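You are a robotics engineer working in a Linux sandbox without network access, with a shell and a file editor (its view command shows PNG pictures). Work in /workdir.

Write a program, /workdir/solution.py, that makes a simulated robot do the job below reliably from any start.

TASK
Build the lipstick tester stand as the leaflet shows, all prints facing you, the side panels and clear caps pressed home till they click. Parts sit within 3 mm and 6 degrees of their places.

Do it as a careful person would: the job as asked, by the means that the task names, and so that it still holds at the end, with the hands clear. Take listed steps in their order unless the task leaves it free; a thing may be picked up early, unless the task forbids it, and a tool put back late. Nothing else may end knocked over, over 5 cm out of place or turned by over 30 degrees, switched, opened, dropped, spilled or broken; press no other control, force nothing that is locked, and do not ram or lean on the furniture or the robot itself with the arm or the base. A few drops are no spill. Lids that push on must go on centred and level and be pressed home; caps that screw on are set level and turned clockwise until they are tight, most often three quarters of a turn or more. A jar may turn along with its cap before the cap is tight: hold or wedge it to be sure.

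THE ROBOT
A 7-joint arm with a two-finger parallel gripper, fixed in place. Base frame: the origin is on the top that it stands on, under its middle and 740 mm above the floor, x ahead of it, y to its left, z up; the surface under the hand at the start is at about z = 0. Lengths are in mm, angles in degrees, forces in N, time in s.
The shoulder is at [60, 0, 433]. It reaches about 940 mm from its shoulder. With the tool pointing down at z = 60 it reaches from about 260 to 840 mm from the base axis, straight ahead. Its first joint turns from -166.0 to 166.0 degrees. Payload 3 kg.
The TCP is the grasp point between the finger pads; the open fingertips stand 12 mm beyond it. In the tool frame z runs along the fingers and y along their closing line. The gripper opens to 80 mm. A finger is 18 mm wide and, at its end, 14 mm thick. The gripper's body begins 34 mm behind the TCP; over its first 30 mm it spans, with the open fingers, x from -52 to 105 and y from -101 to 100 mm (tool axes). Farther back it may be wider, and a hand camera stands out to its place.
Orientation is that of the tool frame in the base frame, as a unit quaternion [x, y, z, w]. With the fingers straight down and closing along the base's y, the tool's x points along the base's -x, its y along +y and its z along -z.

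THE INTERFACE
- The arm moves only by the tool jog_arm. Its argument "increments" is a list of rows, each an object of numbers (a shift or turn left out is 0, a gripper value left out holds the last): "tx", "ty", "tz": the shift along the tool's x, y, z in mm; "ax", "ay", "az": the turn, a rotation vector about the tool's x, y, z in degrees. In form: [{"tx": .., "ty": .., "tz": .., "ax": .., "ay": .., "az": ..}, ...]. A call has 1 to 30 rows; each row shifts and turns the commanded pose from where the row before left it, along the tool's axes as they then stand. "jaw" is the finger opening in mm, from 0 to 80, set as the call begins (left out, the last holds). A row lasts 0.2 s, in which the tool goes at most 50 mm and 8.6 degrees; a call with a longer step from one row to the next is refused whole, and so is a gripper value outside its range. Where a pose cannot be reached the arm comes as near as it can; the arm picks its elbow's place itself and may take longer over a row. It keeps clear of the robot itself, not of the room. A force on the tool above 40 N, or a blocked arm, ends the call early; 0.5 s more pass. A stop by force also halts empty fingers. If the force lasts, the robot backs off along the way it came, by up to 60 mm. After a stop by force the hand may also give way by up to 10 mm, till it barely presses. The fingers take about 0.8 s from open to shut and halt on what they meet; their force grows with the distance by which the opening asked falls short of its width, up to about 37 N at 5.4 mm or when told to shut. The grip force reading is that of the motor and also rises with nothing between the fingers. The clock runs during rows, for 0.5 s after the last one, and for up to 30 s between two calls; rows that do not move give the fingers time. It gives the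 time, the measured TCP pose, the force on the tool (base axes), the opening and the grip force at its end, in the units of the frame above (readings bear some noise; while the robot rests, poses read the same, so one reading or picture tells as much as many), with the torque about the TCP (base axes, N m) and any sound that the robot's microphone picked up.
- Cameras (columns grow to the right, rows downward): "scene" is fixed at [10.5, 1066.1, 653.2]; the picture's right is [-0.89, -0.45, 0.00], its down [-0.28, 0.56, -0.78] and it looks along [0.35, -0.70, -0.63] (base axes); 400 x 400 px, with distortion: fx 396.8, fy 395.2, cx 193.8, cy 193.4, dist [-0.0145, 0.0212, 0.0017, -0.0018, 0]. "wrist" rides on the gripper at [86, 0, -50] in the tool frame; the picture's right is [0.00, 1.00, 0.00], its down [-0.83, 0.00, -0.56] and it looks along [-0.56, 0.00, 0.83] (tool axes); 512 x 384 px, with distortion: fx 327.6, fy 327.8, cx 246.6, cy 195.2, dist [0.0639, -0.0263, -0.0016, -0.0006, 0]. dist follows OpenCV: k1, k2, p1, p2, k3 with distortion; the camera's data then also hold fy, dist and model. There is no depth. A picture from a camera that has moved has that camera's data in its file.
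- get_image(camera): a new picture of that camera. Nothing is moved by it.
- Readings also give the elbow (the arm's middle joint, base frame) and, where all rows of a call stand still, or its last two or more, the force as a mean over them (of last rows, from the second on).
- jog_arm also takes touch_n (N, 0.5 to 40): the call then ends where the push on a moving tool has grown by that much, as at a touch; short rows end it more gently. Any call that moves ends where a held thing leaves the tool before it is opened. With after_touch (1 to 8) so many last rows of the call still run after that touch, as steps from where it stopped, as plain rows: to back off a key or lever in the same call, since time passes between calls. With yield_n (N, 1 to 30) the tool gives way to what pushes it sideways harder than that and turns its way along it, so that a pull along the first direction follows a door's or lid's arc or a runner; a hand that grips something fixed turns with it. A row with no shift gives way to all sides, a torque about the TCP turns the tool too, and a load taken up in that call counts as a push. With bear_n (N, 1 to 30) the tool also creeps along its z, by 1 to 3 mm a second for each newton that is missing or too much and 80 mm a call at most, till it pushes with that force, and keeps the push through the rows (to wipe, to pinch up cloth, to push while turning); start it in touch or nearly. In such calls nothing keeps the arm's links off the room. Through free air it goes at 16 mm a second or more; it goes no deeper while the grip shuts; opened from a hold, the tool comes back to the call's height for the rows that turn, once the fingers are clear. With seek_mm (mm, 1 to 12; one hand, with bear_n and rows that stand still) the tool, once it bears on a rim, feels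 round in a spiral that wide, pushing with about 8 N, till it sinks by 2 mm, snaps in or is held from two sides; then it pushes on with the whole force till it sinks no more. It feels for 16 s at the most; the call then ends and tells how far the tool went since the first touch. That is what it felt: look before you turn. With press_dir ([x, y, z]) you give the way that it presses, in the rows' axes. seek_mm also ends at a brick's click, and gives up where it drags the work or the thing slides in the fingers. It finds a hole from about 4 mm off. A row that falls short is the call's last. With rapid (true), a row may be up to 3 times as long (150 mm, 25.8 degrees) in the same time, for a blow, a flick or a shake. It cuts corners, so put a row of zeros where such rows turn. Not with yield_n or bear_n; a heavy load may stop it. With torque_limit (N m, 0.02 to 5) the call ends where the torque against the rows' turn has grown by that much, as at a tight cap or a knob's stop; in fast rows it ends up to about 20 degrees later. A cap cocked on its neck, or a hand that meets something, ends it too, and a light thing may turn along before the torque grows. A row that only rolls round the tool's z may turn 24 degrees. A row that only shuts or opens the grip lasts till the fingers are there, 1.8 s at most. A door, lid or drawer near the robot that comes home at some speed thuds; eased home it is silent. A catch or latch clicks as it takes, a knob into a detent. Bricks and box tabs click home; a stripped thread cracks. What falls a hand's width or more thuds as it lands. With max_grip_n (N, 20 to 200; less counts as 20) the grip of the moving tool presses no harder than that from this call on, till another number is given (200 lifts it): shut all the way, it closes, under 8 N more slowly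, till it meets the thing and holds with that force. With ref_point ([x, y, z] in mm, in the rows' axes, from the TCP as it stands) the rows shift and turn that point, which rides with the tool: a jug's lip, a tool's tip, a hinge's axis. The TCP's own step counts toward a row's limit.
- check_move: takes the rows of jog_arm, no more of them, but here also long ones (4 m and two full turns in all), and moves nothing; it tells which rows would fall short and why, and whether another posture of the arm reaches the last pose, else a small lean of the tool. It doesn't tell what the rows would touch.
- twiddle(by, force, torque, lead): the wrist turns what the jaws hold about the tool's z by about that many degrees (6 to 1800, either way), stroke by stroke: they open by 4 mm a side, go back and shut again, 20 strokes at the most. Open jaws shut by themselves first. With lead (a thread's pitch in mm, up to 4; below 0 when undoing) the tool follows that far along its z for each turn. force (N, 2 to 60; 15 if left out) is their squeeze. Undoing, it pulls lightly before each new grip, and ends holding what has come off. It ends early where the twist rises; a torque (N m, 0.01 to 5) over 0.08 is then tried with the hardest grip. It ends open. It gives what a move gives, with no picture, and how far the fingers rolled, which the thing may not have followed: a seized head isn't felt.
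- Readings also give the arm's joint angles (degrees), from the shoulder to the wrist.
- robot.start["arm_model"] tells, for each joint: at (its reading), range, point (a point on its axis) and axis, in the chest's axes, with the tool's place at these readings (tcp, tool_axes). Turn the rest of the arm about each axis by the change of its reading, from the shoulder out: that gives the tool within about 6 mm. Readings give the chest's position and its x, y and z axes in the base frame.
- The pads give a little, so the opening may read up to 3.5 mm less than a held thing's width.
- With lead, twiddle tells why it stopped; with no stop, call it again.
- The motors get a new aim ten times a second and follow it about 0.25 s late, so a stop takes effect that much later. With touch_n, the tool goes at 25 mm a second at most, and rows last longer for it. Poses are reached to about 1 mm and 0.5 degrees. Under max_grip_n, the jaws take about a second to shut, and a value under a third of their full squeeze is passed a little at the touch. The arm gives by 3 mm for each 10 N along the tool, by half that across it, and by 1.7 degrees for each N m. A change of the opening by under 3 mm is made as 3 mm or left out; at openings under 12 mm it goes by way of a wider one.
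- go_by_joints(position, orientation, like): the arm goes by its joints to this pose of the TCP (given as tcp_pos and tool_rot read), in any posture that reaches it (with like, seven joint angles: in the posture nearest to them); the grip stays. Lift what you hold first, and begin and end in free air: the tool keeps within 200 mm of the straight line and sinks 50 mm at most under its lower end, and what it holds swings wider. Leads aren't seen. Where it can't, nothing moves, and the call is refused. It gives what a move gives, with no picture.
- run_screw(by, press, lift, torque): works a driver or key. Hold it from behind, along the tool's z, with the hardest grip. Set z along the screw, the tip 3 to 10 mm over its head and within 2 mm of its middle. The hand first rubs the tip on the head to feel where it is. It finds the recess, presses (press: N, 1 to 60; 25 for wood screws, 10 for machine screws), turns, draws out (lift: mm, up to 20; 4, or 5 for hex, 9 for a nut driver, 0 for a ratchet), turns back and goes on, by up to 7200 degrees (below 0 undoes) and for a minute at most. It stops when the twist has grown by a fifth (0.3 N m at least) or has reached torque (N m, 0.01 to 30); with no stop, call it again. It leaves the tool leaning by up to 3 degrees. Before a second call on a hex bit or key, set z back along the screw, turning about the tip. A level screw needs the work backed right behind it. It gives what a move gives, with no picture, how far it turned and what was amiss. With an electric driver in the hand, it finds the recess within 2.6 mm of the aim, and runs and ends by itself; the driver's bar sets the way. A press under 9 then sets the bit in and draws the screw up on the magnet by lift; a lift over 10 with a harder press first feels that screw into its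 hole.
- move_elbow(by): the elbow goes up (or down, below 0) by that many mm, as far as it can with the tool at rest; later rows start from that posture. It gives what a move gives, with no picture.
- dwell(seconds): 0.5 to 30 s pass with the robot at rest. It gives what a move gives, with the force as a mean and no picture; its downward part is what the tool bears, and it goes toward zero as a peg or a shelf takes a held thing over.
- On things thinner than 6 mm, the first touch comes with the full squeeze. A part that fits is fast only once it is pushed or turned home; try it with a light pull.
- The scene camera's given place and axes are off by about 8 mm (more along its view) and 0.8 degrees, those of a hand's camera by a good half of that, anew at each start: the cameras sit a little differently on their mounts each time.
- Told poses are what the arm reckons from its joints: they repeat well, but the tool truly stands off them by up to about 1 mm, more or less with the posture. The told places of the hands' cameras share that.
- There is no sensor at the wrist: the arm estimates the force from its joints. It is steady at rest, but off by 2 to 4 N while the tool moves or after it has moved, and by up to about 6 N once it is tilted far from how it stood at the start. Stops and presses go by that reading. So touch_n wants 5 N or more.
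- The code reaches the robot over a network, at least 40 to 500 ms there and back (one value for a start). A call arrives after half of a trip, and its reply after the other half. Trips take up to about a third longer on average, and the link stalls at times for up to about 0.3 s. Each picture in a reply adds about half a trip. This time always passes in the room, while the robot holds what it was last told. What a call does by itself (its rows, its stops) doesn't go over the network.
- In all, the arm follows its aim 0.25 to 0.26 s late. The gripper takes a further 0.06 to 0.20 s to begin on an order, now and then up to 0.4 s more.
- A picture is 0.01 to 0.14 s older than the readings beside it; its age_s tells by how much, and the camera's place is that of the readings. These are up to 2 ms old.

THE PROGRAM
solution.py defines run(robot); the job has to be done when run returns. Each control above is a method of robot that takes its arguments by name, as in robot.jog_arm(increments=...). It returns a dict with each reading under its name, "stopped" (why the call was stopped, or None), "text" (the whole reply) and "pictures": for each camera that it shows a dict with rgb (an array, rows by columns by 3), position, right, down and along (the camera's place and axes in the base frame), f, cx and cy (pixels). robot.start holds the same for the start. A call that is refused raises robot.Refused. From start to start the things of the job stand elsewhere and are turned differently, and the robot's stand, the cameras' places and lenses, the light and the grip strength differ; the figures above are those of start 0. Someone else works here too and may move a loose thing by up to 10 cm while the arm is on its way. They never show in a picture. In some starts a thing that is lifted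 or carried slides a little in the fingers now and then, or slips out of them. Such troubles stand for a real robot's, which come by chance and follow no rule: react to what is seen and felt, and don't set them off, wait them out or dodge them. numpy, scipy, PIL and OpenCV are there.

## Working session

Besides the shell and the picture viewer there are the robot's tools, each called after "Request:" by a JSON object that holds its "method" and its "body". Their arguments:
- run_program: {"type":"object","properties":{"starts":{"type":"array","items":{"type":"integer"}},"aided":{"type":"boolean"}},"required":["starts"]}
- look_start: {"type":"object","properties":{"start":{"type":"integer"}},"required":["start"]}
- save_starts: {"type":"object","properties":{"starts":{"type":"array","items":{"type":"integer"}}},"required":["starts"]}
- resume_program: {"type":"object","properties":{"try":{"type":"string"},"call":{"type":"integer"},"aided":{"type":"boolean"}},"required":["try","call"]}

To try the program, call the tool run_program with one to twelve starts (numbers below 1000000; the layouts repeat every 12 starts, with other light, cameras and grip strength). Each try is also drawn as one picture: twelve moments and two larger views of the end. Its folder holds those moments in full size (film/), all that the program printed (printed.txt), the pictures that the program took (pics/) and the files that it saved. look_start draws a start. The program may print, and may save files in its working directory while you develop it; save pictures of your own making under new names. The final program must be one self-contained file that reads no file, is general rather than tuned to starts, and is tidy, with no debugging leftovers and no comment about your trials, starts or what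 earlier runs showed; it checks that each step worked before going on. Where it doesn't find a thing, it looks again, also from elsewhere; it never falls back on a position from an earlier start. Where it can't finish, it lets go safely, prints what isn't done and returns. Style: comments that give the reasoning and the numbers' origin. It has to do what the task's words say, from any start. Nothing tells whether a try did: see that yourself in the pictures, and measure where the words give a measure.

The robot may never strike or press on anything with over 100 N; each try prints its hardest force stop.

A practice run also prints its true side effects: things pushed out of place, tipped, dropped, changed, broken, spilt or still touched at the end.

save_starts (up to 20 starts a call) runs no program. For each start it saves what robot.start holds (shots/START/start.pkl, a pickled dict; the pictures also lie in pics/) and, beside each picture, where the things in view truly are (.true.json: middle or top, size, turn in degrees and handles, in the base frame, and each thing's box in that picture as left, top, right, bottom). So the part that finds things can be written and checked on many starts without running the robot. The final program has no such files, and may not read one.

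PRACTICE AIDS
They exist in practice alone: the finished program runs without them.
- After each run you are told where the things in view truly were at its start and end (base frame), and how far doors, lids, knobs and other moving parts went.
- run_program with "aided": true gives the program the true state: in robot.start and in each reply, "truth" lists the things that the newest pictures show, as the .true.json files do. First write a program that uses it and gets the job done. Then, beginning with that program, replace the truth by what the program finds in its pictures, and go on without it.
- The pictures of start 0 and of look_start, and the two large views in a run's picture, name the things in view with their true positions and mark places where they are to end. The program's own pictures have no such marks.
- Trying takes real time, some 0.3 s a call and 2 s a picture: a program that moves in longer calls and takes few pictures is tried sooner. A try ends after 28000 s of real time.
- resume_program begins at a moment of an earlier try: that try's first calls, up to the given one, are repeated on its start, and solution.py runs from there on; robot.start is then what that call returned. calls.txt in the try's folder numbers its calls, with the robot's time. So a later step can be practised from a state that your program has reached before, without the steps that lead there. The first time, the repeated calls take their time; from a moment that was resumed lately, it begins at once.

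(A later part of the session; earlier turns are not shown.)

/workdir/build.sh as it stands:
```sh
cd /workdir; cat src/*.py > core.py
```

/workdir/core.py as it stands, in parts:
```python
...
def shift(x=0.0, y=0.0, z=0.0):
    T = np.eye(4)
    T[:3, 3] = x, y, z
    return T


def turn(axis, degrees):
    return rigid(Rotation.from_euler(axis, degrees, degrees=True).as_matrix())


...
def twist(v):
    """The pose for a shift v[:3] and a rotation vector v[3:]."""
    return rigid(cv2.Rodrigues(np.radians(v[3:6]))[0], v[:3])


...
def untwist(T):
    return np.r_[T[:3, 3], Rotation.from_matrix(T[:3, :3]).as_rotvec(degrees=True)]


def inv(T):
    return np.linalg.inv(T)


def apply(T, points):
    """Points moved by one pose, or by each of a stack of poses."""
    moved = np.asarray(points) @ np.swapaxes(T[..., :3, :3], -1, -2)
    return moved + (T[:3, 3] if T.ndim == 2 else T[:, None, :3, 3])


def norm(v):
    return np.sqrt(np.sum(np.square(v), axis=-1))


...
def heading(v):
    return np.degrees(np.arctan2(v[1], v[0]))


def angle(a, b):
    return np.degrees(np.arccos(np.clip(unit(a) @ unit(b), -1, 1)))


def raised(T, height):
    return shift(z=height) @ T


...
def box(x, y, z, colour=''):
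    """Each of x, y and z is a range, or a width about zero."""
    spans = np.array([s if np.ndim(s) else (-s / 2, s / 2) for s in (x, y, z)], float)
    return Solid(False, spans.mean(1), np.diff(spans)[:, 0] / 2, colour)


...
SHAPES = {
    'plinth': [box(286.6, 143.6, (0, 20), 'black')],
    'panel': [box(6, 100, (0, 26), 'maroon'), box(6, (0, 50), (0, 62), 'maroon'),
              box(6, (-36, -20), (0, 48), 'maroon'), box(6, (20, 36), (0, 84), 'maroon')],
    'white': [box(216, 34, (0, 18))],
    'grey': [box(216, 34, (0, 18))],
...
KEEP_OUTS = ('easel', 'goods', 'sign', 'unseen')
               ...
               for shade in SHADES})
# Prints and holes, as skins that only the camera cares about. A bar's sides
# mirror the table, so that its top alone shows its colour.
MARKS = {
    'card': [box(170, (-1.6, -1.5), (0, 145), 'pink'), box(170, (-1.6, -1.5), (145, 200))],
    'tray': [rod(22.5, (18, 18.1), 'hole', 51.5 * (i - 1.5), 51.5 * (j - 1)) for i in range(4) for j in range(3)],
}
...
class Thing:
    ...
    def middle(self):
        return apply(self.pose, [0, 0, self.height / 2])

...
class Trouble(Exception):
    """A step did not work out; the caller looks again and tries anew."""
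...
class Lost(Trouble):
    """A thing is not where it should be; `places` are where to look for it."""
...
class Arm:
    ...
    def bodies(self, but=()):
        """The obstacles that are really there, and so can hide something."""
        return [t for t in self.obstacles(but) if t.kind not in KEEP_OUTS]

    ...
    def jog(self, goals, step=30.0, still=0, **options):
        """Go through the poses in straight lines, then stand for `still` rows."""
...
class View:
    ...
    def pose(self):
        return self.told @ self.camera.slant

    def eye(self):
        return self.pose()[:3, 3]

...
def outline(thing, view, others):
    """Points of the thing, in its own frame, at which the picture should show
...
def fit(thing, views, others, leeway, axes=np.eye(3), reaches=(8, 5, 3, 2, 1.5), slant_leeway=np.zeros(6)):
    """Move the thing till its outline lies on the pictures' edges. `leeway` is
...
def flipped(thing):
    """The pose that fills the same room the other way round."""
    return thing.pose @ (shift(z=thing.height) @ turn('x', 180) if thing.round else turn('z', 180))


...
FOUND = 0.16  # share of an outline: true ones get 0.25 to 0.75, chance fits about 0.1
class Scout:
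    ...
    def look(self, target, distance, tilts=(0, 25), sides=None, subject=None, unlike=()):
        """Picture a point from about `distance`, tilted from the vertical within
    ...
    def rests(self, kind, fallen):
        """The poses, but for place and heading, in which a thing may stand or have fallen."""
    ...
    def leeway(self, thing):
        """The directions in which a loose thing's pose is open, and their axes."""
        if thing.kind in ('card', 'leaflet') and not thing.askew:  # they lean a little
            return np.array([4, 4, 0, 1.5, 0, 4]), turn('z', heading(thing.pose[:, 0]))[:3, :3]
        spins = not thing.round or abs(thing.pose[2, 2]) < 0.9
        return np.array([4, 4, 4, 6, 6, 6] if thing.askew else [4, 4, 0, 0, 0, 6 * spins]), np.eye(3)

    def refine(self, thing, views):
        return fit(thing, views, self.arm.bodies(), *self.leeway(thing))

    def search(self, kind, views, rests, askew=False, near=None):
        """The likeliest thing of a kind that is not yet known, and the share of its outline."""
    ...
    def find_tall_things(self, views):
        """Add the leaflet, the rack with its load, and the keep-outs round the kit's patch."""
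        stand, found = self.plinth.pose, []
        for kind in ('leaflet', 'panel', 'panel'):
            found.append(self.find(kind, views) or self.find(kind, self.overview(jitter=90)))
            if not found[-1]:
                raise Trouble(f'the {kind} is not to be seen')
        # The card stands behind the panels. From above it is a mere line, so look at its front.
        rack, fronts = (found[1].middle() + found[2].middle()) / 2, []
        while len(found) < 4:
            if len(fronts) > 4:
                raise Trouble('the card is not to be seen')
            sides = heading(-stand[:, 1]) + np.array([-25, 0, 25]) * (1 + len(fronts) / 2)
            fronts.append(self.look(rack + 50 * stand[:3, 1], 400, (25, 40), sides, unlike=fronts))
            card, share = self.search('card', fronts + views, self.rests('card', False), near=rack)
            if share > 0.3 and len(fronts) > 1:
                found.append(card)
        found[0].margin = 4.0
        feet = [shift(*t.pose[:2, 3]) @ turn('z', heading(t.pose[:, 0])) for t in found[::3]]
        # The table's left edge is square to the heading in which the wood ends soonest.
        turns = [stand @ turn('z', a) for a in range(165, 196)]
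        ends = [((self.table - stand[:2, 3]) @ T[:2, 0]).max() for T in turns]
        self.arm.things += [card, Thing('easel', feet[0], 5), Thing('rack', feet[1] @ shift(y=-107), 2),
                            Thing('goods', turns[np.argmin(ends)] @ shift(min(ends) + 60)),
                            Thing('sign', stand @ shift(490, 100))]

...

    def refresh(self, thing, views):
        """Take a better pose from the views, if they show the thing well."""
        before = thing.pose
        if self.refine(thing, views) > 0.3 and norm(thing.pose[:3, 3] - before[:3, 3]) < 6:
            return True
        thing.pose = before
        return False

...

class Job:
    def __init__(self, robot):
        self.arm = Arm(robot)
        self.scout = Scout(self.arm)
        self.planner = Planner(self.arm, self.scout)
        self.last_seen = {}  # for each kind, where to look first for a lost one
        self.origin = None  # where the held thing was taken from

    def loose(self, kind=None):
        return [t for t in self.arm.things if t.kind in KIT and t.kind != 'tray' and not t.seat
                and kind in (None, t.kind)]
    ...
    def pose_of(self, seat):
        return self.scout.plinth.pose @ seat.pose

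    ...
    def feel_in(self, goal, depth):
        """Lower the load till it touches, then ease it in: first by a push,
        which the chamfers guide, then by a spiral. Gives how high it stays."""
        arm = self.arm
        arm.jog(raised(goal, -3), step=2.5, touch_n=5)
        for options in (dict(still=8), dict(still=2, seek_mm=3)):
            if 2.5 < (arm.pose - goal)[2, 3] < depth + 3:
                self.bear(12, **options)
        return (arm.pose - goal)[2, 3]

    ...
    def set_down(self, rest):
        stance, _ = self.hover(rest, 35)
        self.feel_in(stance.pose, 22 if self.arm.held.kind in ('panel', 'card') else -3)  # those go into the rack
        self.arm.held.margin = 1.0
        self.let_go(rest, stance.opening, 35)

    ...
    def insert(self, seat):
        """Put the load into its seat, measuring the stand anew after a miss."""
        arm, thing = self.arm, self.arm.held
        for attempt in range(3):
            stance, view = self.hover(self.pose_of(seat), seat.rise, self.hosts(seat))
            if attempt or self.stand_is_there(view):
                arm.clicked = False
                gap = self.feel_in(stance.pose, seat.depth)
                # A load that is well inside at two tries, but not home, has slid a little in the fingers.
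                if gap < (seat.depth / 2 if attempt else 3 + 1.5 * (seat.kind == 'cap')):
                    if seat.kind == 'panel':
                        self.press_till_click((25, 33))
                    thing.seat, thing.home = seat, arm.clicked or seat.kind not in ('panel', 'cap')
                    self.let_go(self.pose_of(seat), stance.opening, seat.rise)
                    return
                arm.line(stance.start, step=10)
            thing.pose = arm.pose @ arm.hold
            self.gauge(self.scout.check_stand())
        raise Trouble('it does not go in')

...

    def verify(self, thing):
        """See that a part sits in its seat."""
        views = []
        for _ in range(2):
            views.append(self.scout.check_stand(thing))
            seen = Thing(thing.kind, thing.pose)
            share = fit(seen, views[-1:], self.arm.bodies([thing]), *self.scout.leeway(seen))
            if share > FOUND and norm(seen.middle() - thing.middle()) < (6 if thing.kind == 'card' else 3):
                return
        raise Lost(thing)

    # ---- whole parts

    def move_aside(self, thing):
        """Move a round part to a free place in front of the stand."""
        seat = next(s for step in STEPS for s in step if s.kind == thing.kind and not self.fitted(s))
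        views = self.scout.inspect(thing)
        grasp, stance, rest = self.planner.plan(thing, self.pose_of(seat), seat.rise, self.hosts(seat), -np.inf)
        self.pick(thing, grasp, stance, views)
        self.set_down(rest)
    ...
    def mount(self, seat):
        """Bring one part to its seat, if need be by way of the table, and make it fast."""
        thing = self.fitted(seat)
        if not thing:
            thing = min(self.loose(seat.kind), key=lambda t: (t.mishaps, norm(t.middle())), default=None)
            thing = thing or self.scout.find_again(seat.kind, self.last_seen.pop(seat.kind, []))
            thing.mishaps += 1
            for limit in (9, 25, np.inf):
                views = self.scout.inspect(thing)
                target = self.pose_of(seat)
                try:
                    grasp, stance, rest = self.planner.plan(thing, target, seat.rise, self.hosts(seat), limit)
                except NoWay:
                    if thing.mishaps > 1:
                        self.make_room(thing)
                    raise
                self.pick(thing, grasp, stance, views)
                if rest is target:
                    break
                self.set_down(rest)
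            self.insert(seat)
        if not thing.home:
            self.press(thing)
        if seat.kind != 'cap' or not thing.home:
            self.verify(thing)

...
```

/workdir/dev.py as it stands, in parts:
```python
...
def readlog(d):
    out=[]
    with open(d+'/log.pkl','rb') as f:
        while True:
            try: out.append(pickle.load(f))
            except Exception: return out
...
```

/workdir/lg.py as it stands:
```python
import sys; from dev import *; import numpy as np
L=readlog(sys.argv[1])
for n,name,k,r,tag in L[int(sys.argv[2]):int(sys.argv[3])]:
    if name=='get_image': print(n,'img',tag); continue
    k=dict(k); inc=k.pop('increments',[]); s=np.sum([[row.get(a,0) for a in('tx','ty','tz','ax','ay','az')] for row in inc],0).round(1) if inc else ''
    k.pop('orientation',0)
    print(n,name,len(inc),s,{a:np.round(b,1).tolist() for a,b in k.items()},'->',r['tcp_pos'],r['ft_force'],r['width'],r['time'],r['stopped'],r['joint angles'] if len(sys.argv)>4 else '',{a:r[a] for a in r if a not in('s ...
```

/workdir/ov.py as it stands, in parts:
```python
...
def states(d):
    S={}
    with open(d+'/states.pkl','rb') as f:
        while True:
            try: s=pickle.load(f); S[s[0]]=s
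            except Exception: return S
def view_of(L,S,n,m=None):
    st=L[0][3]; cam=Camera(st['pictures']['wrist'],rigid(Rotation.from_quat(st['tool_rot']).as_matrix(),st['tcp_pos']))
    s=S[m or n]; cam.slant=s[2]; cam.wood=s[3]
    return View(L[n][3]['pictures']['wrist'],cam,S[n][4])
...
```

View /workdir/runs/024_start0/film.png

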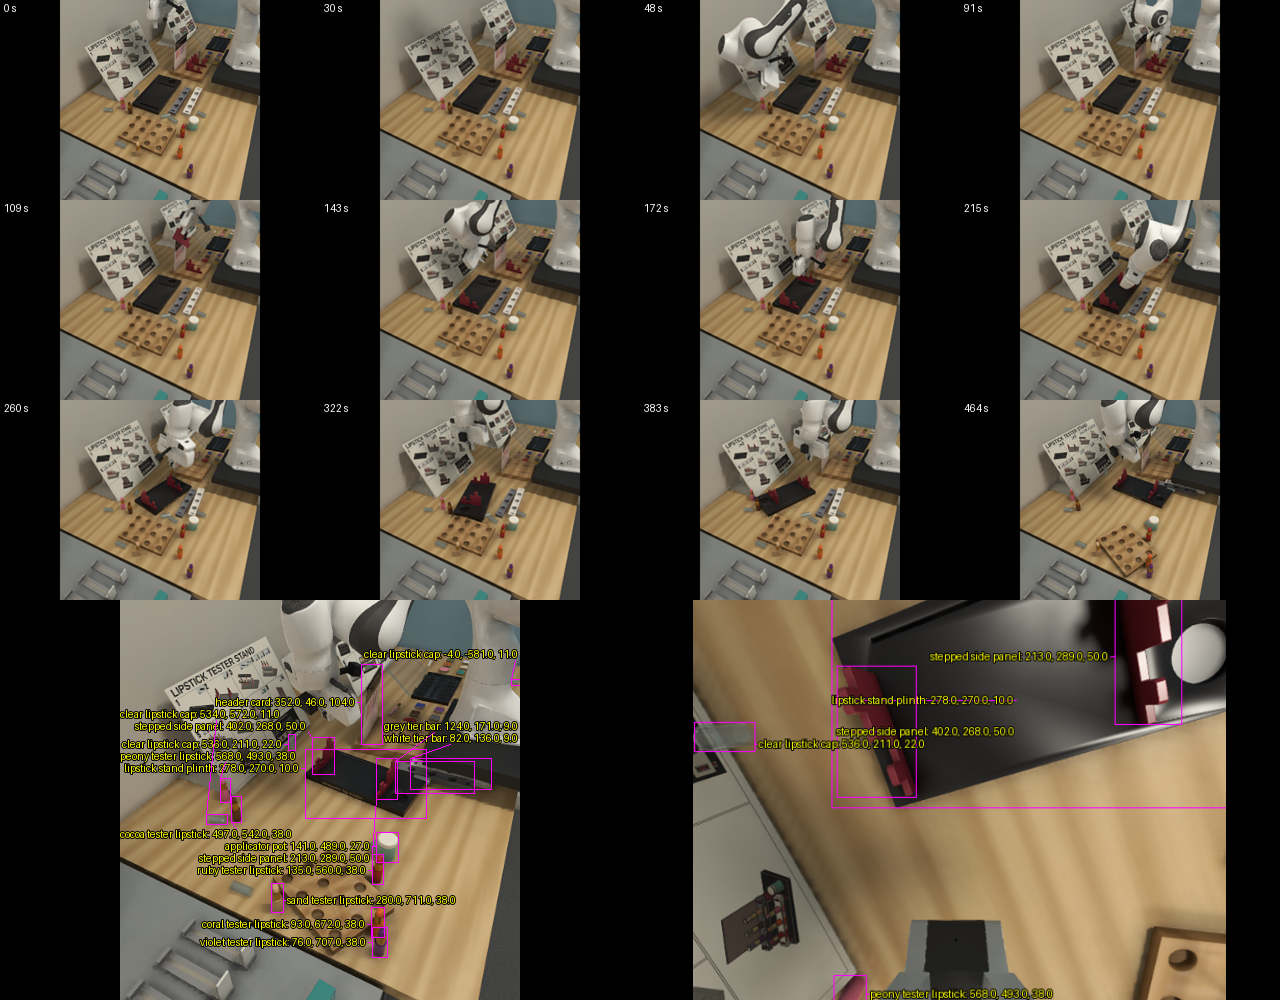

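```bash
cd /workdir && python lg.py runs/024_start0 66 106 | cut -c1-210 | grep -v go_by; python ov.py runs/024_start0 109:109 111:109
```

```text
66 jog_arm 1 [-0.6  0.   0.1  0.2  0.   0.2] {} -> [379.2, 469.9, 98.6] [-0.1, 2.0, 1.2] 5.4 117.8 None  {}
67 img 
68 jog_arm 1 [ 2.3 -0.  -7.1  0.   0.4 -0. ] {} -> [377.1, 470.5, 106.2] [-0.9, 1.5, 1.3] 5.4 119.1 None  {}
69 img 
70 jog_arm 16 [-0.3 -0.  38.   0.   0.   0. ] {'touch_n': 5} -> [376.6, 470.8, 70.0] [-0.6, 1.5, 3.4] 5.4 123.4 stopped in row 16: the force on the tool changed by as much as was asked; the commanded pose now l
71 jog_arm 9 [ 0. -0.  0.  0.  0.  0.] {'bear_n': 25, 'press_dir': [-0.0, 0.0, 1.0]} -> [376.9, 470.8, 68.9] [-2.7, -6.1, 25.6] 5.4 125.8 None  {'heard': 'snap'}
72 jog_arm 2 [0. 0. 0. 0. 0. 0.] {'jaw': 17.4} -> [377.2, 471.0, 68.8] [-1.2, 0.2, 2.3] 17.4 127.5 None  {}
73 jog_arm 2 [ -0.1   0.3 -34.9   0.1   0.   -0.2] {} -> [376.5, 470.4, 94.1] [-1.2, 0.6, 1.9] 17.4 128.5 None  {}
74 jog_arm 1 [-0.6  0.5 -9.7 -0.3 -0.1 -0. ] {} -> [377.4, 470.9, 103.1] [-2.5, 0.4, 0.5] 17.4 129.3 None  {}
75 jog_arm 6 [  94.6  -43.8 -119.2   13.8    0.4  -21.6] {} -> [291.1, 424.6, 227.4] [1.1, 1.5, 1.5] 17.4 131.3 None  {}
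76 img 
78 jog_arm 1 [ 0.3  0.  -0.4  0.3 -0.2  0.1] {} -> [311.3, 186.1, 164.7] [-1.3, 0.5, 2.7] 17.4 134.5 None  {}
79 img 
80 jog_arm 2 [0. 0. 0. 0. 0. 0.] {'jaw': 18.0} -> [311.2, 186.2, 164.7] [-1.4, 0.5, 2.6] 17.4 136.0 None  {}
87 jog_arm 1 [-0.4  0.  -0.2 -0.  -0.1  0.2] {} -> [286.8, 95.3, 127.4] [-0.3, 0.6, 1.7] 17.4 153.3 None  {}
88 img 
89 jog_arm 1 [ 1.   0.6 10.  -0.   0.  -0.3] {} -> [285.6, 95.9, 117.1] [-1.2, 0.7, 0.9] 17.4 154.4 None  {}
90 jog_arm 9 [ 0.  0. 45.  0.  0.  0.] {'touch_n': 9} -> [286.0, 96.0, 72.1] [-0.3, -0.7, 2.7] 17.4 156.8 None  {}
91 jog_arm 2 [0. 0. 0. 0. 0. 0.] {'jaw': 0.0, 'max_grip_n': 200} -> [286.0, 96.0, 72.2] [-0.4, -0.6, 2.7] 5.4 158.2 None  {}
92 jog_arm 2 [  0.   0. -20.   0.   0.   0.] {} -> [286.1, 95.9, 92.2] [-0.7, 0.8, 1.9] 5.4 159.2 None  {}
93 jog_arm 1 [ -0.5   0.1 -20.2   0.    0.1   0.1] {} -> [286.7, 96.2, 112.4] [0.5, -1.7, 0.8] 5.4 163.2 None  {}
99 jog_arm 1 [ 0.2  0.4  0.   0.2 -0.3  0. ] {} -> [378.7, 280.5, 98.7] [-0.4, 0.6, 0.0] 5.4 172.3 None  {}
100 img 
101 jog_arm 16 [-0.  0. 38.  0.  0.  0.] {'touch_n': 5} -> [379.1, 280.8, 75.5] [-1.0, 0.6, 2.8] 5.4 175.7 stopped in row 12: the force on the tool changed by as much as was asked; the commanded pose now lies o
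102 jog_arm 9 [0. 0. 0. 0. 0. 0.] {'bear_n': 12, 'press_dir': [0.0, 0.0, 1.0]} -> [378.0, 281.1, 74.4] [-4.5, 0.7, 10.8] 5.4 178.2 None  {}
103 jog_arm 3 [0. 0. 0. 0. 0. 0.] {'bear_n': 12, 'press_dir': [0.0, 0.0, 1.0], 'seek_mm': 3} -> [377.0, 280.6, 64.3] [-1.0, 1.8, 3.5] 5.4 180.7 stopped in row 3: it sank and bears again, or is held from two sid
104 jog_arm 2 [0. 0. 0. 0. 0. 0.] {'jaw': 17.4} -> [377.1, 280.5, 64.3] [-0.7, 1.1, 3.2] 17.4 181.9 None  {}
105 jog_arm 2 [  0.1  -0.1 -35.    0.    0.1  -0. ] {} -> [377.3, 280.4, 99.0] [-1.0, 0.5, -1.0] 17.4 182.9 None  {}
```

View /workdir/v/ov.png

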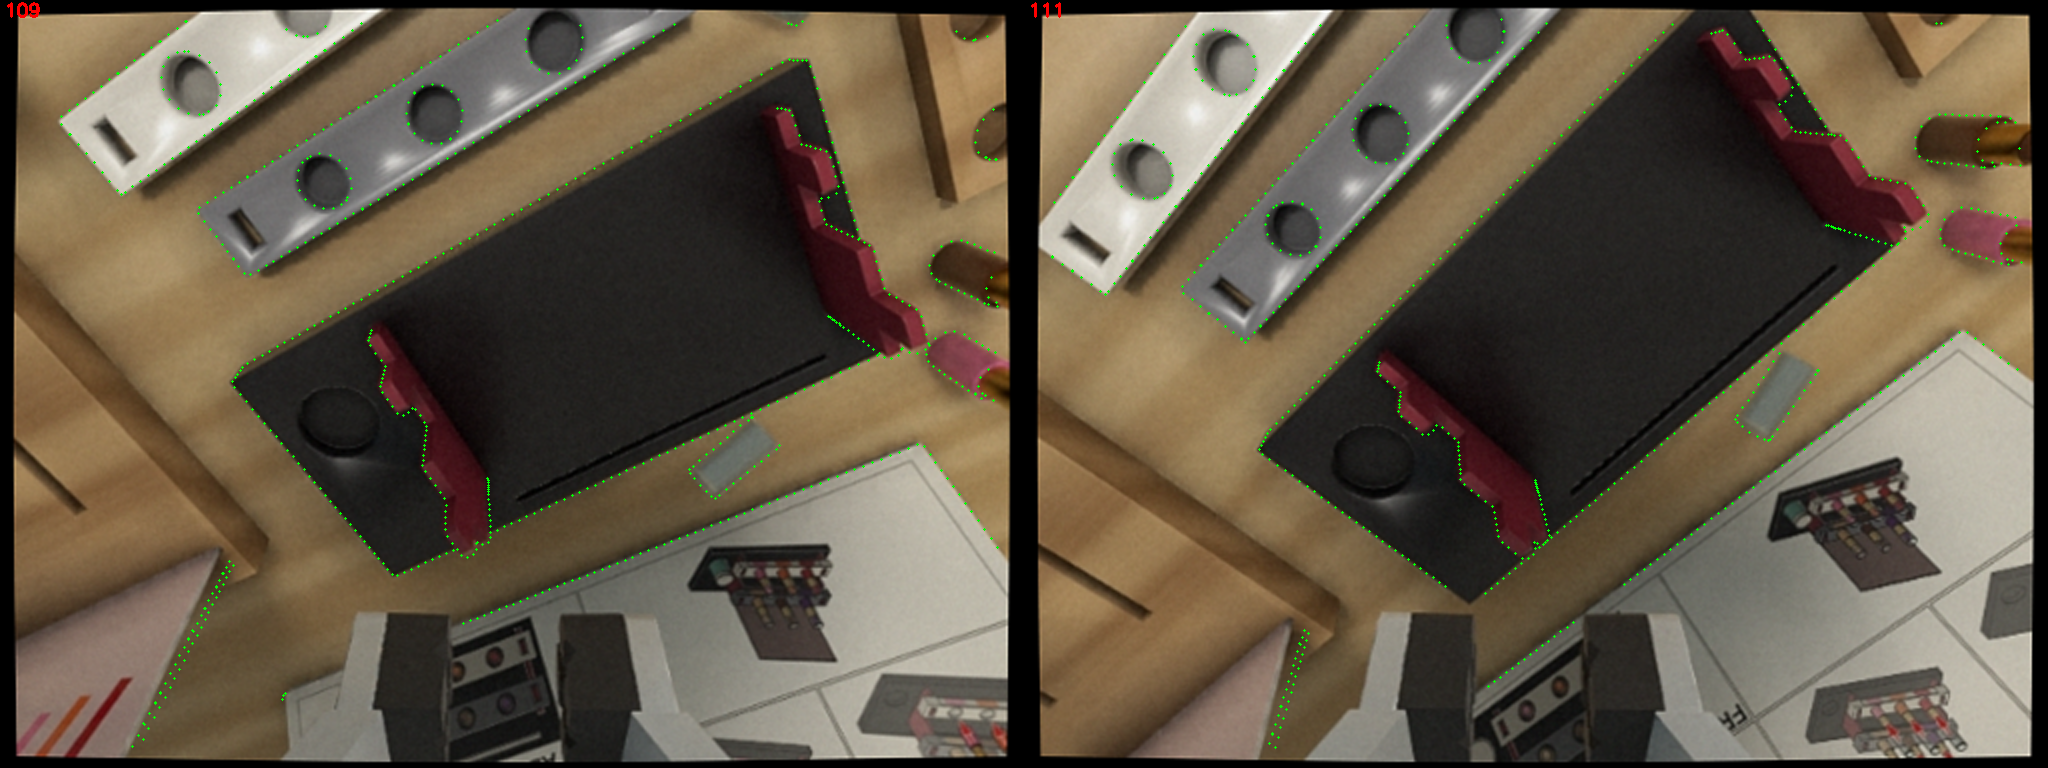

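```bash
cd /workdir && cat > t17.py <<'E'
# plinth single-view repeatability after calibration
from ov import *
import sys
def go(d,cal,test,p0):
    L=dev.readlog(d); S=states(d); m=cal[-1]
    V={n:view_of(L,S,n,m) for n in cal+test}
    cam=V[m].camera
    for v in V.values(): v.camera=cam
    cam.slant=np.eye(4)
    t=Thing('plinth',p0); oth=lambda n:[Thing(k,p) for k,p in S[max(n,test[0])][1] if k not in KEEP_OUTS+('plinth',)]
    r=fit(t,[V[n] for n in cal],oth(m),[10, 10, 0, 0, 0, 4], reaches=(10, 8, 6, 4, 3, 2, 1.5, 1.5),slant_leeway=[5, 5, 5, 0.5, 0.5, 0.5])
    print(round(r,2),t.pose[:2,3].round(1),round(heading(t.pose[:,0]),2),untwist(cam.slant).round(2))
    for n in cal+test:
        u=Thing('plinth',t.pose); r=fit(u,[V[n]],oth(n),[4,4,0,0,0,6]); print('  ',n,round(r,2),untwist(inv(t.pose)@u.pose)[[0,1,5]].round(1),end=';')
    print()
S=states('runs/024_start0'); ns=sorted(S); print(ns[:24])
cal=[n for n in ns if n<=38]
for mode in (0,1):
    if mode:
        SHAPES['plinth']=[box(286.6,143.6,(0,20),'any')]; MARKS['plinth']=[box(286.6,143.6,(19.9,20.01),'black')]
    go('runs/024_start0',cal,[76,109,111,113,116,120],shift(383,345)@turn('z',-90))
    go('runs/024_start0',cal[:2],[76,109,111,113,116,120],shift(383,345)@turn('z',-90))
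E
python t17.py
```

```text
[3, 5, 7, 11, 13, 16, 19, 21, 25, 28, 31, 34, 38, 43, 50, 67, 69, 76, 79, 88, 100, 109, 111, 113]
0.54 [381.2 346.8] -89.89 [-1.81 -4.   -7.09 -0.14 -0.22 -0.26]
   3 0.48 [0.3 0.5 0. ];   5 0.74 [-0.1 -0.1  0.1];   7 0.57 [-2.2 -0.1  0. ];   11 0.42 [ 0.   0.3 -0. ];   13 0.58 [-0.2  0.   0. ];   16 0.16 [-0.   0.1 -0.3];   19 0.21 [0.1 3.3 0.5];   21 0.28 [0.5 0.8 0.6];   25 0.42 [-1.   3.5 -2. ];   28 0.51 [-0.   0.7  0.1];   31 0.45 [-0.   3.3  0. ];   34 0.54 [-0.1  0.1  0. ];   38 0.61 [ 0.2 -0.2 -0.1];   76 0.5 [0.1 0.2 0.1];   109 0.4 [0.2 4.  0. ];   111 0.44 [0.1 2.4 0. ];   113 0.76 [ 0.4 -0.8  0.1];   116 0.34 [-0.1 -1.3 -0. ];   120 0.47 [ 0.  -0.3  0.2];
0.61 [381.9 344.3] -90.23 [-3.89 -1.13 -6.74  0.   -0.24  0.11]
   3 0.47 [0.1 0.  0. ];   5 0.74 [-0. -0.  0.];   76 0.48 [-0.9  2.5  0. ];   109 0.39 [0.6 4.4 0. ];   111 0.43 [0.5 1.9 0. ];   113 0.73 [ 1.1 -1.8 -0. ];   116 0.34 [-2.5 -5.  -0. ];   120 0.5 [-3.5  2.8  0.1];
0.6 [381.2 346.7] -89.94 [-1.78 -4.11 -7.05 -0.15 -0.24 -0.23]
   3 0.49 [0.2 0.4 0. ];   5 0.78 [-0.1 -0.2  0.1];   7 0.67 [-0.3 -0.   0.1];   11 0.0 [ 0.  0. -0.];   13 0.62 [-0.   0.2 -0.1];   16 0.0 [ 0.  0. -0.];   19 0.23 [0.1 3.5 0.6];   21 0.38 [1.4 2.6 1.5];   25 0.68 [ 0.5 -0.3  0. ];   28 0.5 [0.1 0.3 0. ];   31 0.77 [-0.   0.1  0. ];   34 0.56 [-0.1  0.2  0. ];   38 0.62 [ 0.3 -0.2 -0. ];   76 0.69 [0.1 0.  0.1];   109 0.71 [ 0.2 -0.6  0.1];   111 0.71 [ 0.  -0.6  0.1];   113 0.79 [ 0.3 -0.8  0.1];   116 0.36 [-0.4 -1.   0. ];   120 0.58 [-0.1 -0.4  0.1];
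0.62 [381.9 344.2] -90.25 [-4.13 -1.31 -6.72 -0.02 -0.23  0.13]
   3 0.49 [0. 0. 0.];   5 0.78 [-0. -0.  0.];   76 0.66 [-0.9  2.5 -0. ];   109 0.71 [ 0.6  0.1 -0.1];   111 0.71 [ 0.5 -1.  -0.1];   113 0.75 [ 1.  -1.9 -0. ];   116 0.35 [-3.  -5.  -0.1];   120 0.6 [-3.6  2.9  0. ];
```

```bash
cd /workdir && python - <<'E'
p='src/a_shapes.py'; s=open(p).read()
s=s.replace("'plinth': [box(286.6, 143.6, (0, 20), 'black')],","'plinth': [box(286.6, 143.6, (0, 20), 'any')],")
s=s.replace("""# Prints and holes, as skins that only the camera cares about. A bar's sides
# mirror the table, so that its top alone shows its colour.
MARKS = {
""","""# Prints and holes, as skins that only the camera cares about. The sides of the
# plinth and the bars mirror the table, so that their tops alone show their colour.
MARKS = {
    'plinth': [box(286.6, 143.6, (19.9, 20.01), 'black')],
""")
open(p,'w').write(s)
p='src/e_scout.py'; s=open(p).read()
s=s.replace("""            return np.array([4, 4, 0, 1.5, 0, 4]), turn""","""            return np.array([4, 4, 0, 0.3 if thing.kind == 'card' else 1.5, 0, 4]), turn""")
s=s.replace("""        rack, fronts = (found[1].middle() + found[2].middle()) / 2, []
        while len(found) < 4:
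            if len(fronts) > 4:
                raise Trouble('the card is not to be seen')
            sides = heading(-stand[:, 1]) + np.array([-25, 0, 25]) * (1 + len(fronts) / 2)
            fronts.append(self.look(rack + 50 * stand[:3, 1], 400, (25, 40), sides, unlike=fronts))
            card, share = self.search('card', fronts + views, self.rests('card', False), near=rack)
            if share > 0.3 and len(fronts) > 1:
                found.append(card)
        found[0].margin = 4.0
        feet = [shift(*t.pose[:2, 3]) @ turn('z', heading(t.pose[:, 0])) for t in found[::3]]
""","""        rack, fronts, card, share = (found[1].middle() + found[2].middle()) / 2, [], None, 0.0
        while len(fronts) < 2 or share < 0.35:
            if len(fronts) > 5:
                raise Trouble('the card is not to be seen')
            sides = heading(-stand[:, 1]) + np.array([-25, 0, 25]) * (1 + len(fronts) / 2)
            fronts.append(self.look(rack + 50 * stand[:3, 1], 400, (25, 40), sides, unlike=fronts))
            card, share = self.search('card', fronts + views, self.rests('card', False), near=rack)
        self.refine(card, fronts + views)
        found[0].margin = 4.0
        feet = [shift(*t.pose[:2, 3]) @ turn('z', heading(t.pose[:, 0])) for t in (found[0], card)]
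""")
a=s.index("    def refresh(")
s=s[:a]+'''    def refresh(self, thing, views, least=0.35):
        """Take a better pose from the views, if they show that share of the outline."""
        before, old = thing.pose, thing.middle()
        share = self.refine(thing, views)
        if share > least + 0.02 * norm(thing.middle() - old):
            return True
        thing.pose = before
        return False

    def check_stand(self, subject=None):
        """Measure the plinth anew, since it is loose; the fitted parts go along. Gives the view."""
        plinth, views = self.plinth, []
        while len(views) < 5:
            front, before = heading(-plinth.pose[:, 1]), plinth.pose
            target = (plinth.middle() + (subject or plinth).middle()) / 2
            views.append(self.look(target, 290 + 30 * len(views), (15, 35), front + np.array([-30, 0, 30]),
                                   subject, views))
            if self.refresh(plinth, views[-1:], 0.4):
                change = untwist(inv(before) @ plinth.pose)
                if norm(change[:2]) < 1.5:  # within the scatter of single views, so average
                    plinth.pose = before @ twist(change / 2)
            elif len(views) > 1:
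                fitted = [t for t in self.arm.things if t.seat or t is plinth]
                self.arm.things = [t for t in self.arm.things if t not in fitted]
                moved, share = self.search('plinth', views, self.rests('plinth', False), near=plinth.middle())
                self.arm.things += fitted
                if share < 0.35:
                    continue
                plinth.pose = moved.pose if moved.pose[:2, 0] @ before[:2, 0] > 0 else flipped(moved)
            else:
                continue
            for thing in self.arm.things:
                if thing.seat:
                    thing.pose = plinth.pose @ thing.seat.pose
            return views[-1]
        raise Trouble('the plinth is not to be seen')
'''
open(p,'w').write(s)
p='src/f_job.py'; s=open(p).read()
s=s.replace("""        arm.jog(raised(goal, -3), step=2.5, touch_n=5)
        for options""","""        arm.jog(raised(goal, -6), step=2.5, touch_n=5)
        for options""")
s=s.replace("""                if gap < (seat.depth / 2 if attempt else 3 + 1.5 * (seat.kind == 'cap')):""","""                if -5 < gap < (seat.depth / 2 if attempt else 3 + 1.5 * (seat.kind == 'cap')):""")
s=s.replace("""                target = self.pose_of(seat)
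                try:
""","""                target = self.pose_of(seat)
                if self.sits(thing, target):  # it was only lost from sight
                    thing.seat, thing.pose, thing.home = seat, target, seat.kind not in CLICKING
                    break
                try:
""")
s=s.replace("""                if rest is target:
                    break
                self.set_down(rest)
            self.insert(seat)
""","""                if rest is target:
                    self.insert(seat)
                    break
                self.set_down(rest)
""")
s=s.replace("arm.clicked or seat.kind not in ('panel', 'cap')","arm.clicked or seat.kind not in CLICKING")
s=s.replace("""

class Job:""","""CLICKING = ('panel', 'cap')


class Job:""")
a=s.index("    def verify("); b=s.index("    # ---- whole parts")
s=s[:a]+'''    @staticmethod
    def sits(thing, target):
        """If a thing is within the task's 3 mm and 6 degrees of a pose."""
        miss = untwist(inv(target) @ thing.pose)
        return (norm(thing.middle() - apply(target, thing.height / 2 * Z)) < 3
                and (angle(thing.pose[:3, 2], Z) if thing.round else norm(miss[3:])) < 6)

    def verify(self, thing):
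        """See that a part sits in its seat. A click is proof enough."""
        for _ in range(3):
            view, seen = self.scout.check_stand(thing), Thing(thing.kind, thing.pose)
            if thing.home and thing.kind in CLICKING:
                return
            share = fit(seen, [view], self.arm.bodies([thing]), *self.scout.leeway(seen))
            if share > FOUND and self.sits(seen, thing.pose):
                return
        raise Lost(thing)

'''+s[b:]
open(p,'w').write(s)
E
sh build.sh; grep -n "view, seen" core.py
```

```text
1621:            view, seen = self.scout.check_stand(thing), Thing(thing.kind, thing.pose)
```

Request:
{"method": "run_program", "body": {"starts": [0,1]}}

```text
start 0: the program ran to its end; ended at 172 s after 99 calls; force stops 0; side effects: none; picture: runs/025_start0/film.png
truly, at the start (base frame, mm): lipstick stand plinth middle [381.0, 347.0, 10.0], turned -90.0 degrees; white tier bar middle [198.0, 327.0, 9.0], turned -88.0 degrees; ruby tester lipstick middle [164.0, 555.0, 38.0], turned 131.0 degrees; coral tester lipstick middle [135.0, 652.0, 38.0], turned 151.0 degrees; peony tester lipstick middle [482.0, 523.0, 38.0], turned -24.0 degrees; grey tier bar middle [255.0, 350.0, 9.0], turned -90.0 degrees; violet tester lipstick middle [76.0, 707.0, 38.0], turned 88.0 degrees; cocoa tester lipstick middle [434.0, 535.0, 38.0], turned 35.0 degrees; sand tester lipstick middle [280.0, 711.0, 38.0], turned -133.0 degrees; header card middle [383.0, 53.0, 104.0], turned -91.0 degrees; applicator pot middle [141.0, 489.0, 27.0], turned 25.0 degrees; stepped side panel middle [277.0, 96.0, 58.0], turned -91.0 degrees; stepped side panel middle [275.0, 16.0, 58.0], turned -91.0 degrees; clear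 lipstick cap middle [130.0, 401.0, 11.0], turned 172.0 degrees; clear lipstick cap middle [482.0, 402.0, 11.0], turned -71.0 degrees; clear lipstick cap middle [534.0, 572.0, 11.0], turned -161.0 degrees
truly, at the end (base frame, mm): lipstick stand plinth middle [381.0, 347.0, 10.0], turned -90.0 degrees; white tier bar middle [198.0, 327.0, 9.0], turned -88.0 degrees; ruby tester lipstick middle [164.0, 555.0, 38.0], turned 131.0 degrees; coral tester lipstick middle [135.0, 652.0, 38.0], turned 151.0 degrees; peony tester lipstick middle [482.0, 523.0, 38.0], turned -24.0 degrees; grey tier bar middle [255.0, 350.0, 9.0], turned -90.0 degrees; violet tester lipstick middle [76.0, 707.0, 38.0], turned 88.0 degrees; cocoa tester lipstick middle [434.0, 535.0, 38.0], turned 35.0 degrees; sand tester lipstick middle [280.0, 711.0, 38.0], turned -133.0 degrees; header card middle [383.0, 53.0, 104.0], turned -91.0 degrees; applicator pot middle [141.0, 489.0, 27.0], turned 25.0 degrees; stepped side panel middle [277.0, 96.0, 58.0], turned -91.0 degrees; stepped side panel middle [276.0, 15.0, 58.0], turned -91.0 degrees; clear lipstick cap middle [130.0, 401.0, 11.0], turned 172.0 degrees; clear lipstick cap middle [482.0, 402.0, 11.0], turned -71.0 degrees; clear lipstick cap middle [534.0, 572.0, 11.0], turned -161.0 degrees
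REFUSED jog_arm [379.0, 472.7, 73.2] [56.4, 42.1, -0.3, 117.5, 3.7, 20.8, 52.7] {} 33 is not a number from 1 to 30
mount: 33 is not a number from 1 to 30
mount: there is no place to look from
mount: there is no place to look from
mount: there is no place to look from
mount: there is no place to look from
mount: there is no place to look from
mount: there is no place to look from
mount: there is no place to look from
mount: there is no place to look from
mount: there is no place to look from
mount: there is no place to look from
mount: there is no place to look from
Not done: panel, panel, white, grey, violet, cocoa, sand, ruby, coral, peony, cap, cap, cap, cap, cap, cap, pot, card
check_stand: there is no place to look from
calls 98 time 172.2 cpu 83
plinth (381.1 347.0 -0.0 y-89.9)

start 1: the program ran to its end; ended at 1554 s after 867 calls; force stops 0; side effects: none; picture: runs/025_start1/film.png
truly, at the start (base frame, mm): lipstick stand plinth middle [585.0, 46.0, 10.0], turned -135.0 degrees; white tier bar middle [383.0, 232.0, 9.0], turned -18.0 degrees; ruby tester lipstick middle [594.0, 228.0, 38.0], turned 79.0 degrees; coral tester lipstick middle [700.0, -1.0, 38.0], turned -9.0 degrees; peony tester lipstick middle [836.0, 217.0, 38.0], turned -93.0 degrees; grey tier bar middle [480.0, 121.0, 9.0], turned -135.0 degrees; violet tester lipstick middle [457.0, 391.0, 38.0], turned -144.0 degrees; cocoa tester lipstick middle [492.0, 296.0, 38.0], turned -35.0 degrees; sand tester lipstick middle [885.0, 266.0, 38.0], turned -69.0 degrees; header card middle [394.0, -154.0, 104.0], turned -136.0 degrees; applicator pot middle [316.0, 126.0, 27.0], turned 99.0 degrees; stepped side panel middle [350.0, -49.0, 58.0], turned -136.0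 degrees; stepped side panel middle [292.0, -104.0, 58.0], turned -136.0 degrees; clear lipstick cap middle [548.0, 260.0, 11.0], turned 43.0 degrees; clear lipstick cap middle [505.0, 451.0, 11.0], turned -152.0 degrees; clear lipstick cap middle [579.0, 435.0, 11.0], turned -147.0 degrees
truly, at the end (base frame, mm): lipstick stand plinth middle [584.0, 46.0, 10.0], turned -135.0 degrees; white tier bar middle [576.0, 94.0, 43.0], turned -135.0 degrees; ruby tester lipstick middle [614.0, 133.0, 76.0], turned 101.0 degrees; coral tester lipstick middle [576.0, 94.0, 76.0], turned -14.0 degrees; peony tester lipstick middle [538.0, 55.0, 76.0], turned -127.0 degrees; grey tier bar middle [615.0, 55.0, 79.0], turned -135.0 degrees; violet tester lipstick middle [655.0, 94.0, 112.0], turned 121.0 degrees; cocoa tester lipstick middle [616.0, 55.0, 112.0], turned -53.0 degrees; sand tester lipstick middle [577.0, 16.0, 112.0], turned 74.0 degrees; header card middle [395.0, -157.0, 104.0], turned -136.0 degrees; applicator pot middle [316.0, 126.0, 27.0], turned 99.0 degrees; stepped side panel middle [529.0, 8.0, 50.0], turned -135.0 degrees; stepped side panel middle [662.0, 143.0, 50.0], turned -135.0 degrees; clear lipstick cap middle [655.0, 94.0, 132.0], turned 0.0 degrees; clear lipstick cap middle [412.0, 448.0, 11.0], turned 115.0 degrees; clear lipstick cap middle [577.0, 16.0, 132.0], turned -44.0 degrees
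REFUSED go_by_joints [359.0, 30.4, 215.5] [-70.0, -14.6, 64.2, 165.3, -109.7, -9.0, -201.7] {'position': [460.2, 68.7, 257.7], 'like': [-56.3, -5.0, 53.5, 156.1, -95.1, -3.7, -155.2]} it found no way there; nothing moved
REFUSED go_by_joints [460.6, 68.3, 257.8] [-55.3, -4.5, 52.6, 155.4, -98.3, -3.3, -152.2] {'position': [538.8, 90.9, 280.4], 'like': [-42.5, 4.7, 42.8, 146.8, -80.5, 1.6, -108.7]} it found no way there; nothing moved
mount: it does not go in
REFUSED jog_arm [541.0, -2.1, 78.8] [30.0, 45.2, -10.6, 135.3, 59.7, -22.4, -171.8] {} 33 is not a number from 1 to 30
mount: 33 is not a number from 1 to 30
REFUSED go_by_joints [510.8, 77.2, 160.3] [55.5, 30.9, -50.8, 137.7, -101.1, -7.8, -71.4] {'position': [594.5, 100.9, 138.2], 'like': [41.6, 35.4, -34.2, 128.0, -76.5, 2.0, -19.8]} it found no way there; nothing moved
REFUSED jog_arm [670.9, 135.8, 66.0] [12.6, 48.2, -0.4, 107.5, -20.4, 20.2, 75.7] {} 33 is not a number from 1 to 30
mount: 33 is not a number from 1 to 30
REFUSED go_by_joints [567.3, -0.5, 292.9] [-23.9, 4.0, 15.4, 142.1, -94.3, 4.1, -79.7] {'position': [453.3, -21.3, 277.9], 'like': [-54.9, -9.0, 40.8, 153.3, -121.6, -6.1, -126.1]} it found no way there; nothing moved
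REFUSED go_by_joints [299.1, -112.5, 108.6] [-30.6, 20.1, -1.2, 154.4, -152.9, 4.6, -192.6] {'position': [340.1, -66.9, 224.6], 'like': [-55.0, -4.4, 31.5, 158.2, -151.8, -10.7, -184.9]} it found no way there; nothing moved
REFUSED go_by_joints [361.7, -39.9, 228.2] [-21.7, -3.0, 3.6, 156.6, -152.0, -9.5, -182.1] {'position': [434.5, 38.7, 220.1], 'like': [-9.8, 5.2, -1.4, 153.2, -110.9, -8.9, -143.2]} it found no way there; nothing moved
REFUSED go_by_joints [434.7, 38.3, 220.8] [-11.4, 5.2, 0.3, 152.8, -112.5, -8.9, -141.5] {'position': [504.7, 72.0, 202.9], 'like': [2.1, 13.5, -6.4, 149.7, -69.8, -8.3, -104.3]} it found no way there; nothing moved
cap: not where it should be
mount: no grasp of the cap has room
mount: no grasp of the cap has room
mount: no grasp of the cap has room
mount: no grasp of the cap has room
mount: no grasp of the cap has room
mount: no grasp of the cap has room
mount: no grasp of the cap has room
mount: no grasp of the cap has room
mount: no grasp of the cap has room
mount: no grasp of the cap has room
mount: no grasp of the cap has room
Not done: cap, cap, pot, card
calls 858 time 1553.9 cpu 330
plinth (584.7 45.3 -0.0 y-134.7)
```

```bash
cd /workdir && cut -c1-170 runs/025_start0/trace.txt | sed -n 27,60p; python lg.py runs/025_start0 60 100 | cut -c1-200 | grep -v go_by
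```

```text
  44    60   26  search cap [V3 V5 V8 V12 V15 V18] arr -> [cap(513.8 565.7 10.4 top>19 t90) 0.42]
  44    60   27  search cap [V3 V5 V8 V12 V15 V18] arr -> [cap(341.3 709.1 10.3 top>3 t90) 0.40]
  44    60   28  search cap [V3 V5 V8 V12 V15 V18] arr -> [cap(252.9 488.1 10.3 top>163 t90) 0.33]
  44    60   29  search cap [V3 V5 V8 V12 V15 V18] arr -> [cap(151.3 398.7 10.4 top>172 t90) 0.38]
  44    60   29 > clear_back 
  44    60   31 > mount seat:panel(-124,-12)
  44    60   31  > inspect panel(274.7 15.5 16.0 y-91.1)
  48    82   32   refine panel(274.7 15.5 16.0 y-91.1) [V48] -> 0.44 now panel(275.5 15.7 16.0 y-91.5)
  48    82   32   facing panel(275.5 15.7 16.0 y-91.5) V48 2.34
  48    82   32   refine panel(276.8 95.4 16.0 y-91.2) [V48] -> 0.51 now panel(277.5 95.8 16.0 y-91.5)
  48    82   33   refine card(386.3 53.7 4.0 y-91.1) [V48] -> 0.48 now card(384.3 55.0 4.0 y-92.9)
  48    82   33  plan panel(275.5 15.7 16.0 y-91.5) (369.5 470.4 8.0 y-89.9) 35 [] 9 -> [grasp(0 9 56 lean0 c0.0) stance(c6.5 o18.0) (369.5 470.4 8.0 y-89.9)]
  48    82   33  > pick panel(275.5 15.7 16.0 y-91.5) grasp(0 9 56 lean0 c0.0) stance(c6.5 o18.0) [V48]
  58   103   38   refine panel(275.5 15.7 16.0 y-91.5) [V58] -> 0.44 now panel(275.1 16.2 16.0 y-91.2)
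  62   108   38  > insert seat:panel(-124,-12)
  70   122   40    fit panel(368.4 470.4 39.4 y-89.8) 0.47 d [0.0, -0.4, -4.0, 0.5, -0.0, -0.0]
  70   122   41    fit panel(368.8 470.4 38.3 y-89.8) 0.48 d [0.0, -0.0, -5.2, 0.7, -0.0, 0.0]
  70   122   41    fit panel(369.8 470.4 35.5 y-89.8) 0.45 d [0.0, 1.0, -7.9, 1.7, -0.0, -0.0]
  70   122   41    fit panel(370.4 470.4 31.0 y-89.8) 0.43 d [0.0, 1.6, -12.4, -1.2, 0.0, 0.0]
  70   122   41    fit panel(362.6 470.3 21.4 y-89.8 t2.9) 0.29 d [0.1, -6.2, -22.0, -2.8, 0.0, 0.0]
  70   122   41   gauge V70 -> True
  72   124   41    fit panel(370.0 470.0 44.3 y-90.2) 0.47 d [0.0, 0.1, 0.5, 1.5, -0.0, 0.0]
  72   124   41    fit panel(370.8 470.0 42.1 y-90.2 t2.5) 0.47 d [-0.0, 0.9, -1.7, 2.3, -0.0, -0.0]
  72   124   41    fit panel(371.2 470.0 39.5 y-90.2) 0.44 d [-0.0, 1.3, -4.3, 0.8, -0.0, -0.0]
  72   124   41    fit panel(371.8 470.0 35.1 y-90.2 t1.9) 0.40 d [-0.0, 1.9, -8.7, -2.1, 0.0, 0.0]
  72   124   41    fit panel(359.0 470.1 19.7 y-90.2 t3.6) 0.25 d [-0.0, -11.0, -24.1, -3.8, 0.0, 0.0]
  72   124   41   gauge V72 -> False
  72   124   41   stand_is_there V72 -> True
  73   127   41   feel_in (379.4 470.4 67.9 y-179.9 t179.5) 12 -> 15.57
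  74   128   41   > check_stand 
  77   132   43    refine plinth(381.2 346.9 -0.0 y-89.9) [V77] -> 0.78 now plinth(381.0 347.0 -0.0 y-89.9)
  77   132   43    fit panel(343.3 370.7 154.5 y-92.7 t19.7) 0.46 d [0.0, 1.6, -4.2, 1.1, -0.0, -0.0]
  77   132   43    fit panel(349.6 369.7 144.6 y-92.7 t17.4) 0.18 d [-0.7, 10.8, -11.4, 3.6, -0.0, -0.0]
  77   132   43    fit panel(354.5 369.9 141.7 y-92.7 t17.0) 0.09 d [-1.6, 16.4, -12.5, 4.1, -0.0, -0.0]
60 jog_arm 9 [ 0.  0. 45.  0.  0.  0.] {'touch_n': 9} -> [284.8, 15.4, 72.6] [-0.3, 1.9, 2.9] 18.0 106.2 None  {}
61 jog_arm 2 [0. 0. 0. 0. 0. 0.] {'jaw': 0.0, 'max_grip_n': 200} -> [284.7, 15.3, 72.6] [-0.5, 2.1, 2.7] 5.4 107.5 None  {}
62 jog_arm 2 [  0.   0. -20.   0.   0.   0.] {} -> [284.4, 14.9, 92.3] [-0.7, -0.4, 1.9] 5.1 108.5 None  {}
63 jog_arm 3 [ -0.3  -1.3 -75.3   0.3  -0.   -0.2] {} -> [285.5, 14.0, 167.7] [-0.1, 0.6, 1.3] 5.1 112.7 None  {}
69 jog_arm 1 [ 0.2 -0.1 -0.5  0.  -0.1  0.2] {} -> [377.9, 470.3, 99.4] [1.1, 0.0, 2.2] 5.1 122.5 None  {}
70 img 
71 jog_arm 1 [-0.9  0.  -3.9  0.   0.5 -0. ] {} -> [379.6, 470.0, 103.8] [-2.1, 0.6, 1.2] 5.1 123.7 None  {}
72 img 
73 jog_arm 17 [-0.4  0.  41.   0.   0.   0. ] {'touch_n': 5} -> [378.9, 470.8, 83.5] [-2.1, 0.1, 2.0] 5.1 127.0 stopped in row 10: the force on the tool changed by as much as was asked; the commanded 
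74 jog_arm 2 [ -0.4  -0.4 -19.4   0.    0.2  -0.3] {} -> [379.5, 469.5, 103.0] [-2.5, -0.3, 0.5] 5.1 128.0 None  {}
76 jog_arm 1 [ 0.5  0.8  0.6 -0.  -0.1 -0.1] {} -> [372.4, 377.7, 211.8] [-0.5, -0.6, 1.8] 5.1 131.9 None  {}
77 img 
79 jog_arm 1 [-0.4  0.2 -0.3 -0.3 -0.1 -0.1] {} -> [379.2, 470.9, 107.6] [-0.7, -0.7, 1.8] 5.1 135.1 None  {}
80 img 
81 jog_arm 17 [-1.1  0.  41.   0.   0.   0. ] {'touch_n': 5} -> [379.6, 470.7, 83.4] [-0.9, 1.1, 3.2] 5.1 138.5 stopped in row 12: the force on the tool changed by as much as was asked; the commanded 
82 jog_arm 9 [0. 0. 0. 0. 0. 0.] {'bear_n': 12, 'press_dir': [-0.0, -0.0, 1.0]} -> [379.0, 471.2, 73.4] [-3.7, -3.9, 12.6] 5.1 140.9 None  {}
83 jog_arm 9 [-0.  0. -0.  0.  0.  0.] {'bear_n': 25, 'press_dir': [-0.0, -0.0, 1.0]} -> [379.0, 472.7, 73.2] [-9.3, -5.5, 23.7] 5.1 143.3 None  {}
84 jog_arm 5 [   3.     0.6 -150.     0.     0.     0. ] {} -> [380.0, 470.1, 213.0] [0.2, -0.3, 0.3] 5.1 149.4 None  {}
85 jog_arm 1 [  1.3   2.6 -10.2   0.   -0.5  -0. ] {} -> [379.8, 472.9, 223.3] [-0.3, 1.3, 1.5] 5.1 150.2 None  {}
94 jog_arm 1 [ 0.1 -0.1  0.1  0.1 -0.   0.1] {} -> [284.7, 15.9, 114.9] [-0.2, 0.6, 2.7] 5.1 165.6 None  {}
95 img 
96 jog_arm 17 [-1.1 -0.  41.   0.   0.   0. ] {'touch_n': 5} -> [285.3, 15.7, 81.4] [0.4, 0.4, 2.7] 5.1 170.0 stopped in row 16: the force on the tool changed by as much as was asked; the commanded po
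97 jog_arm 2 [-0.  0.  0.  0.  0.  0.] {'jaw': 17.4} -> [285.2, 15.7, 81.3] [0.3, 0.0, 1.2] 17.1 171.2 None  {}
98 jog_arm 2 [  1.1   0.1 -34.9   0.    0.    0. ] {} -> [284.8, 16.4, 115.9] [-0.3, 0.4, 0.1] 17.1 172.2 None  {}
```

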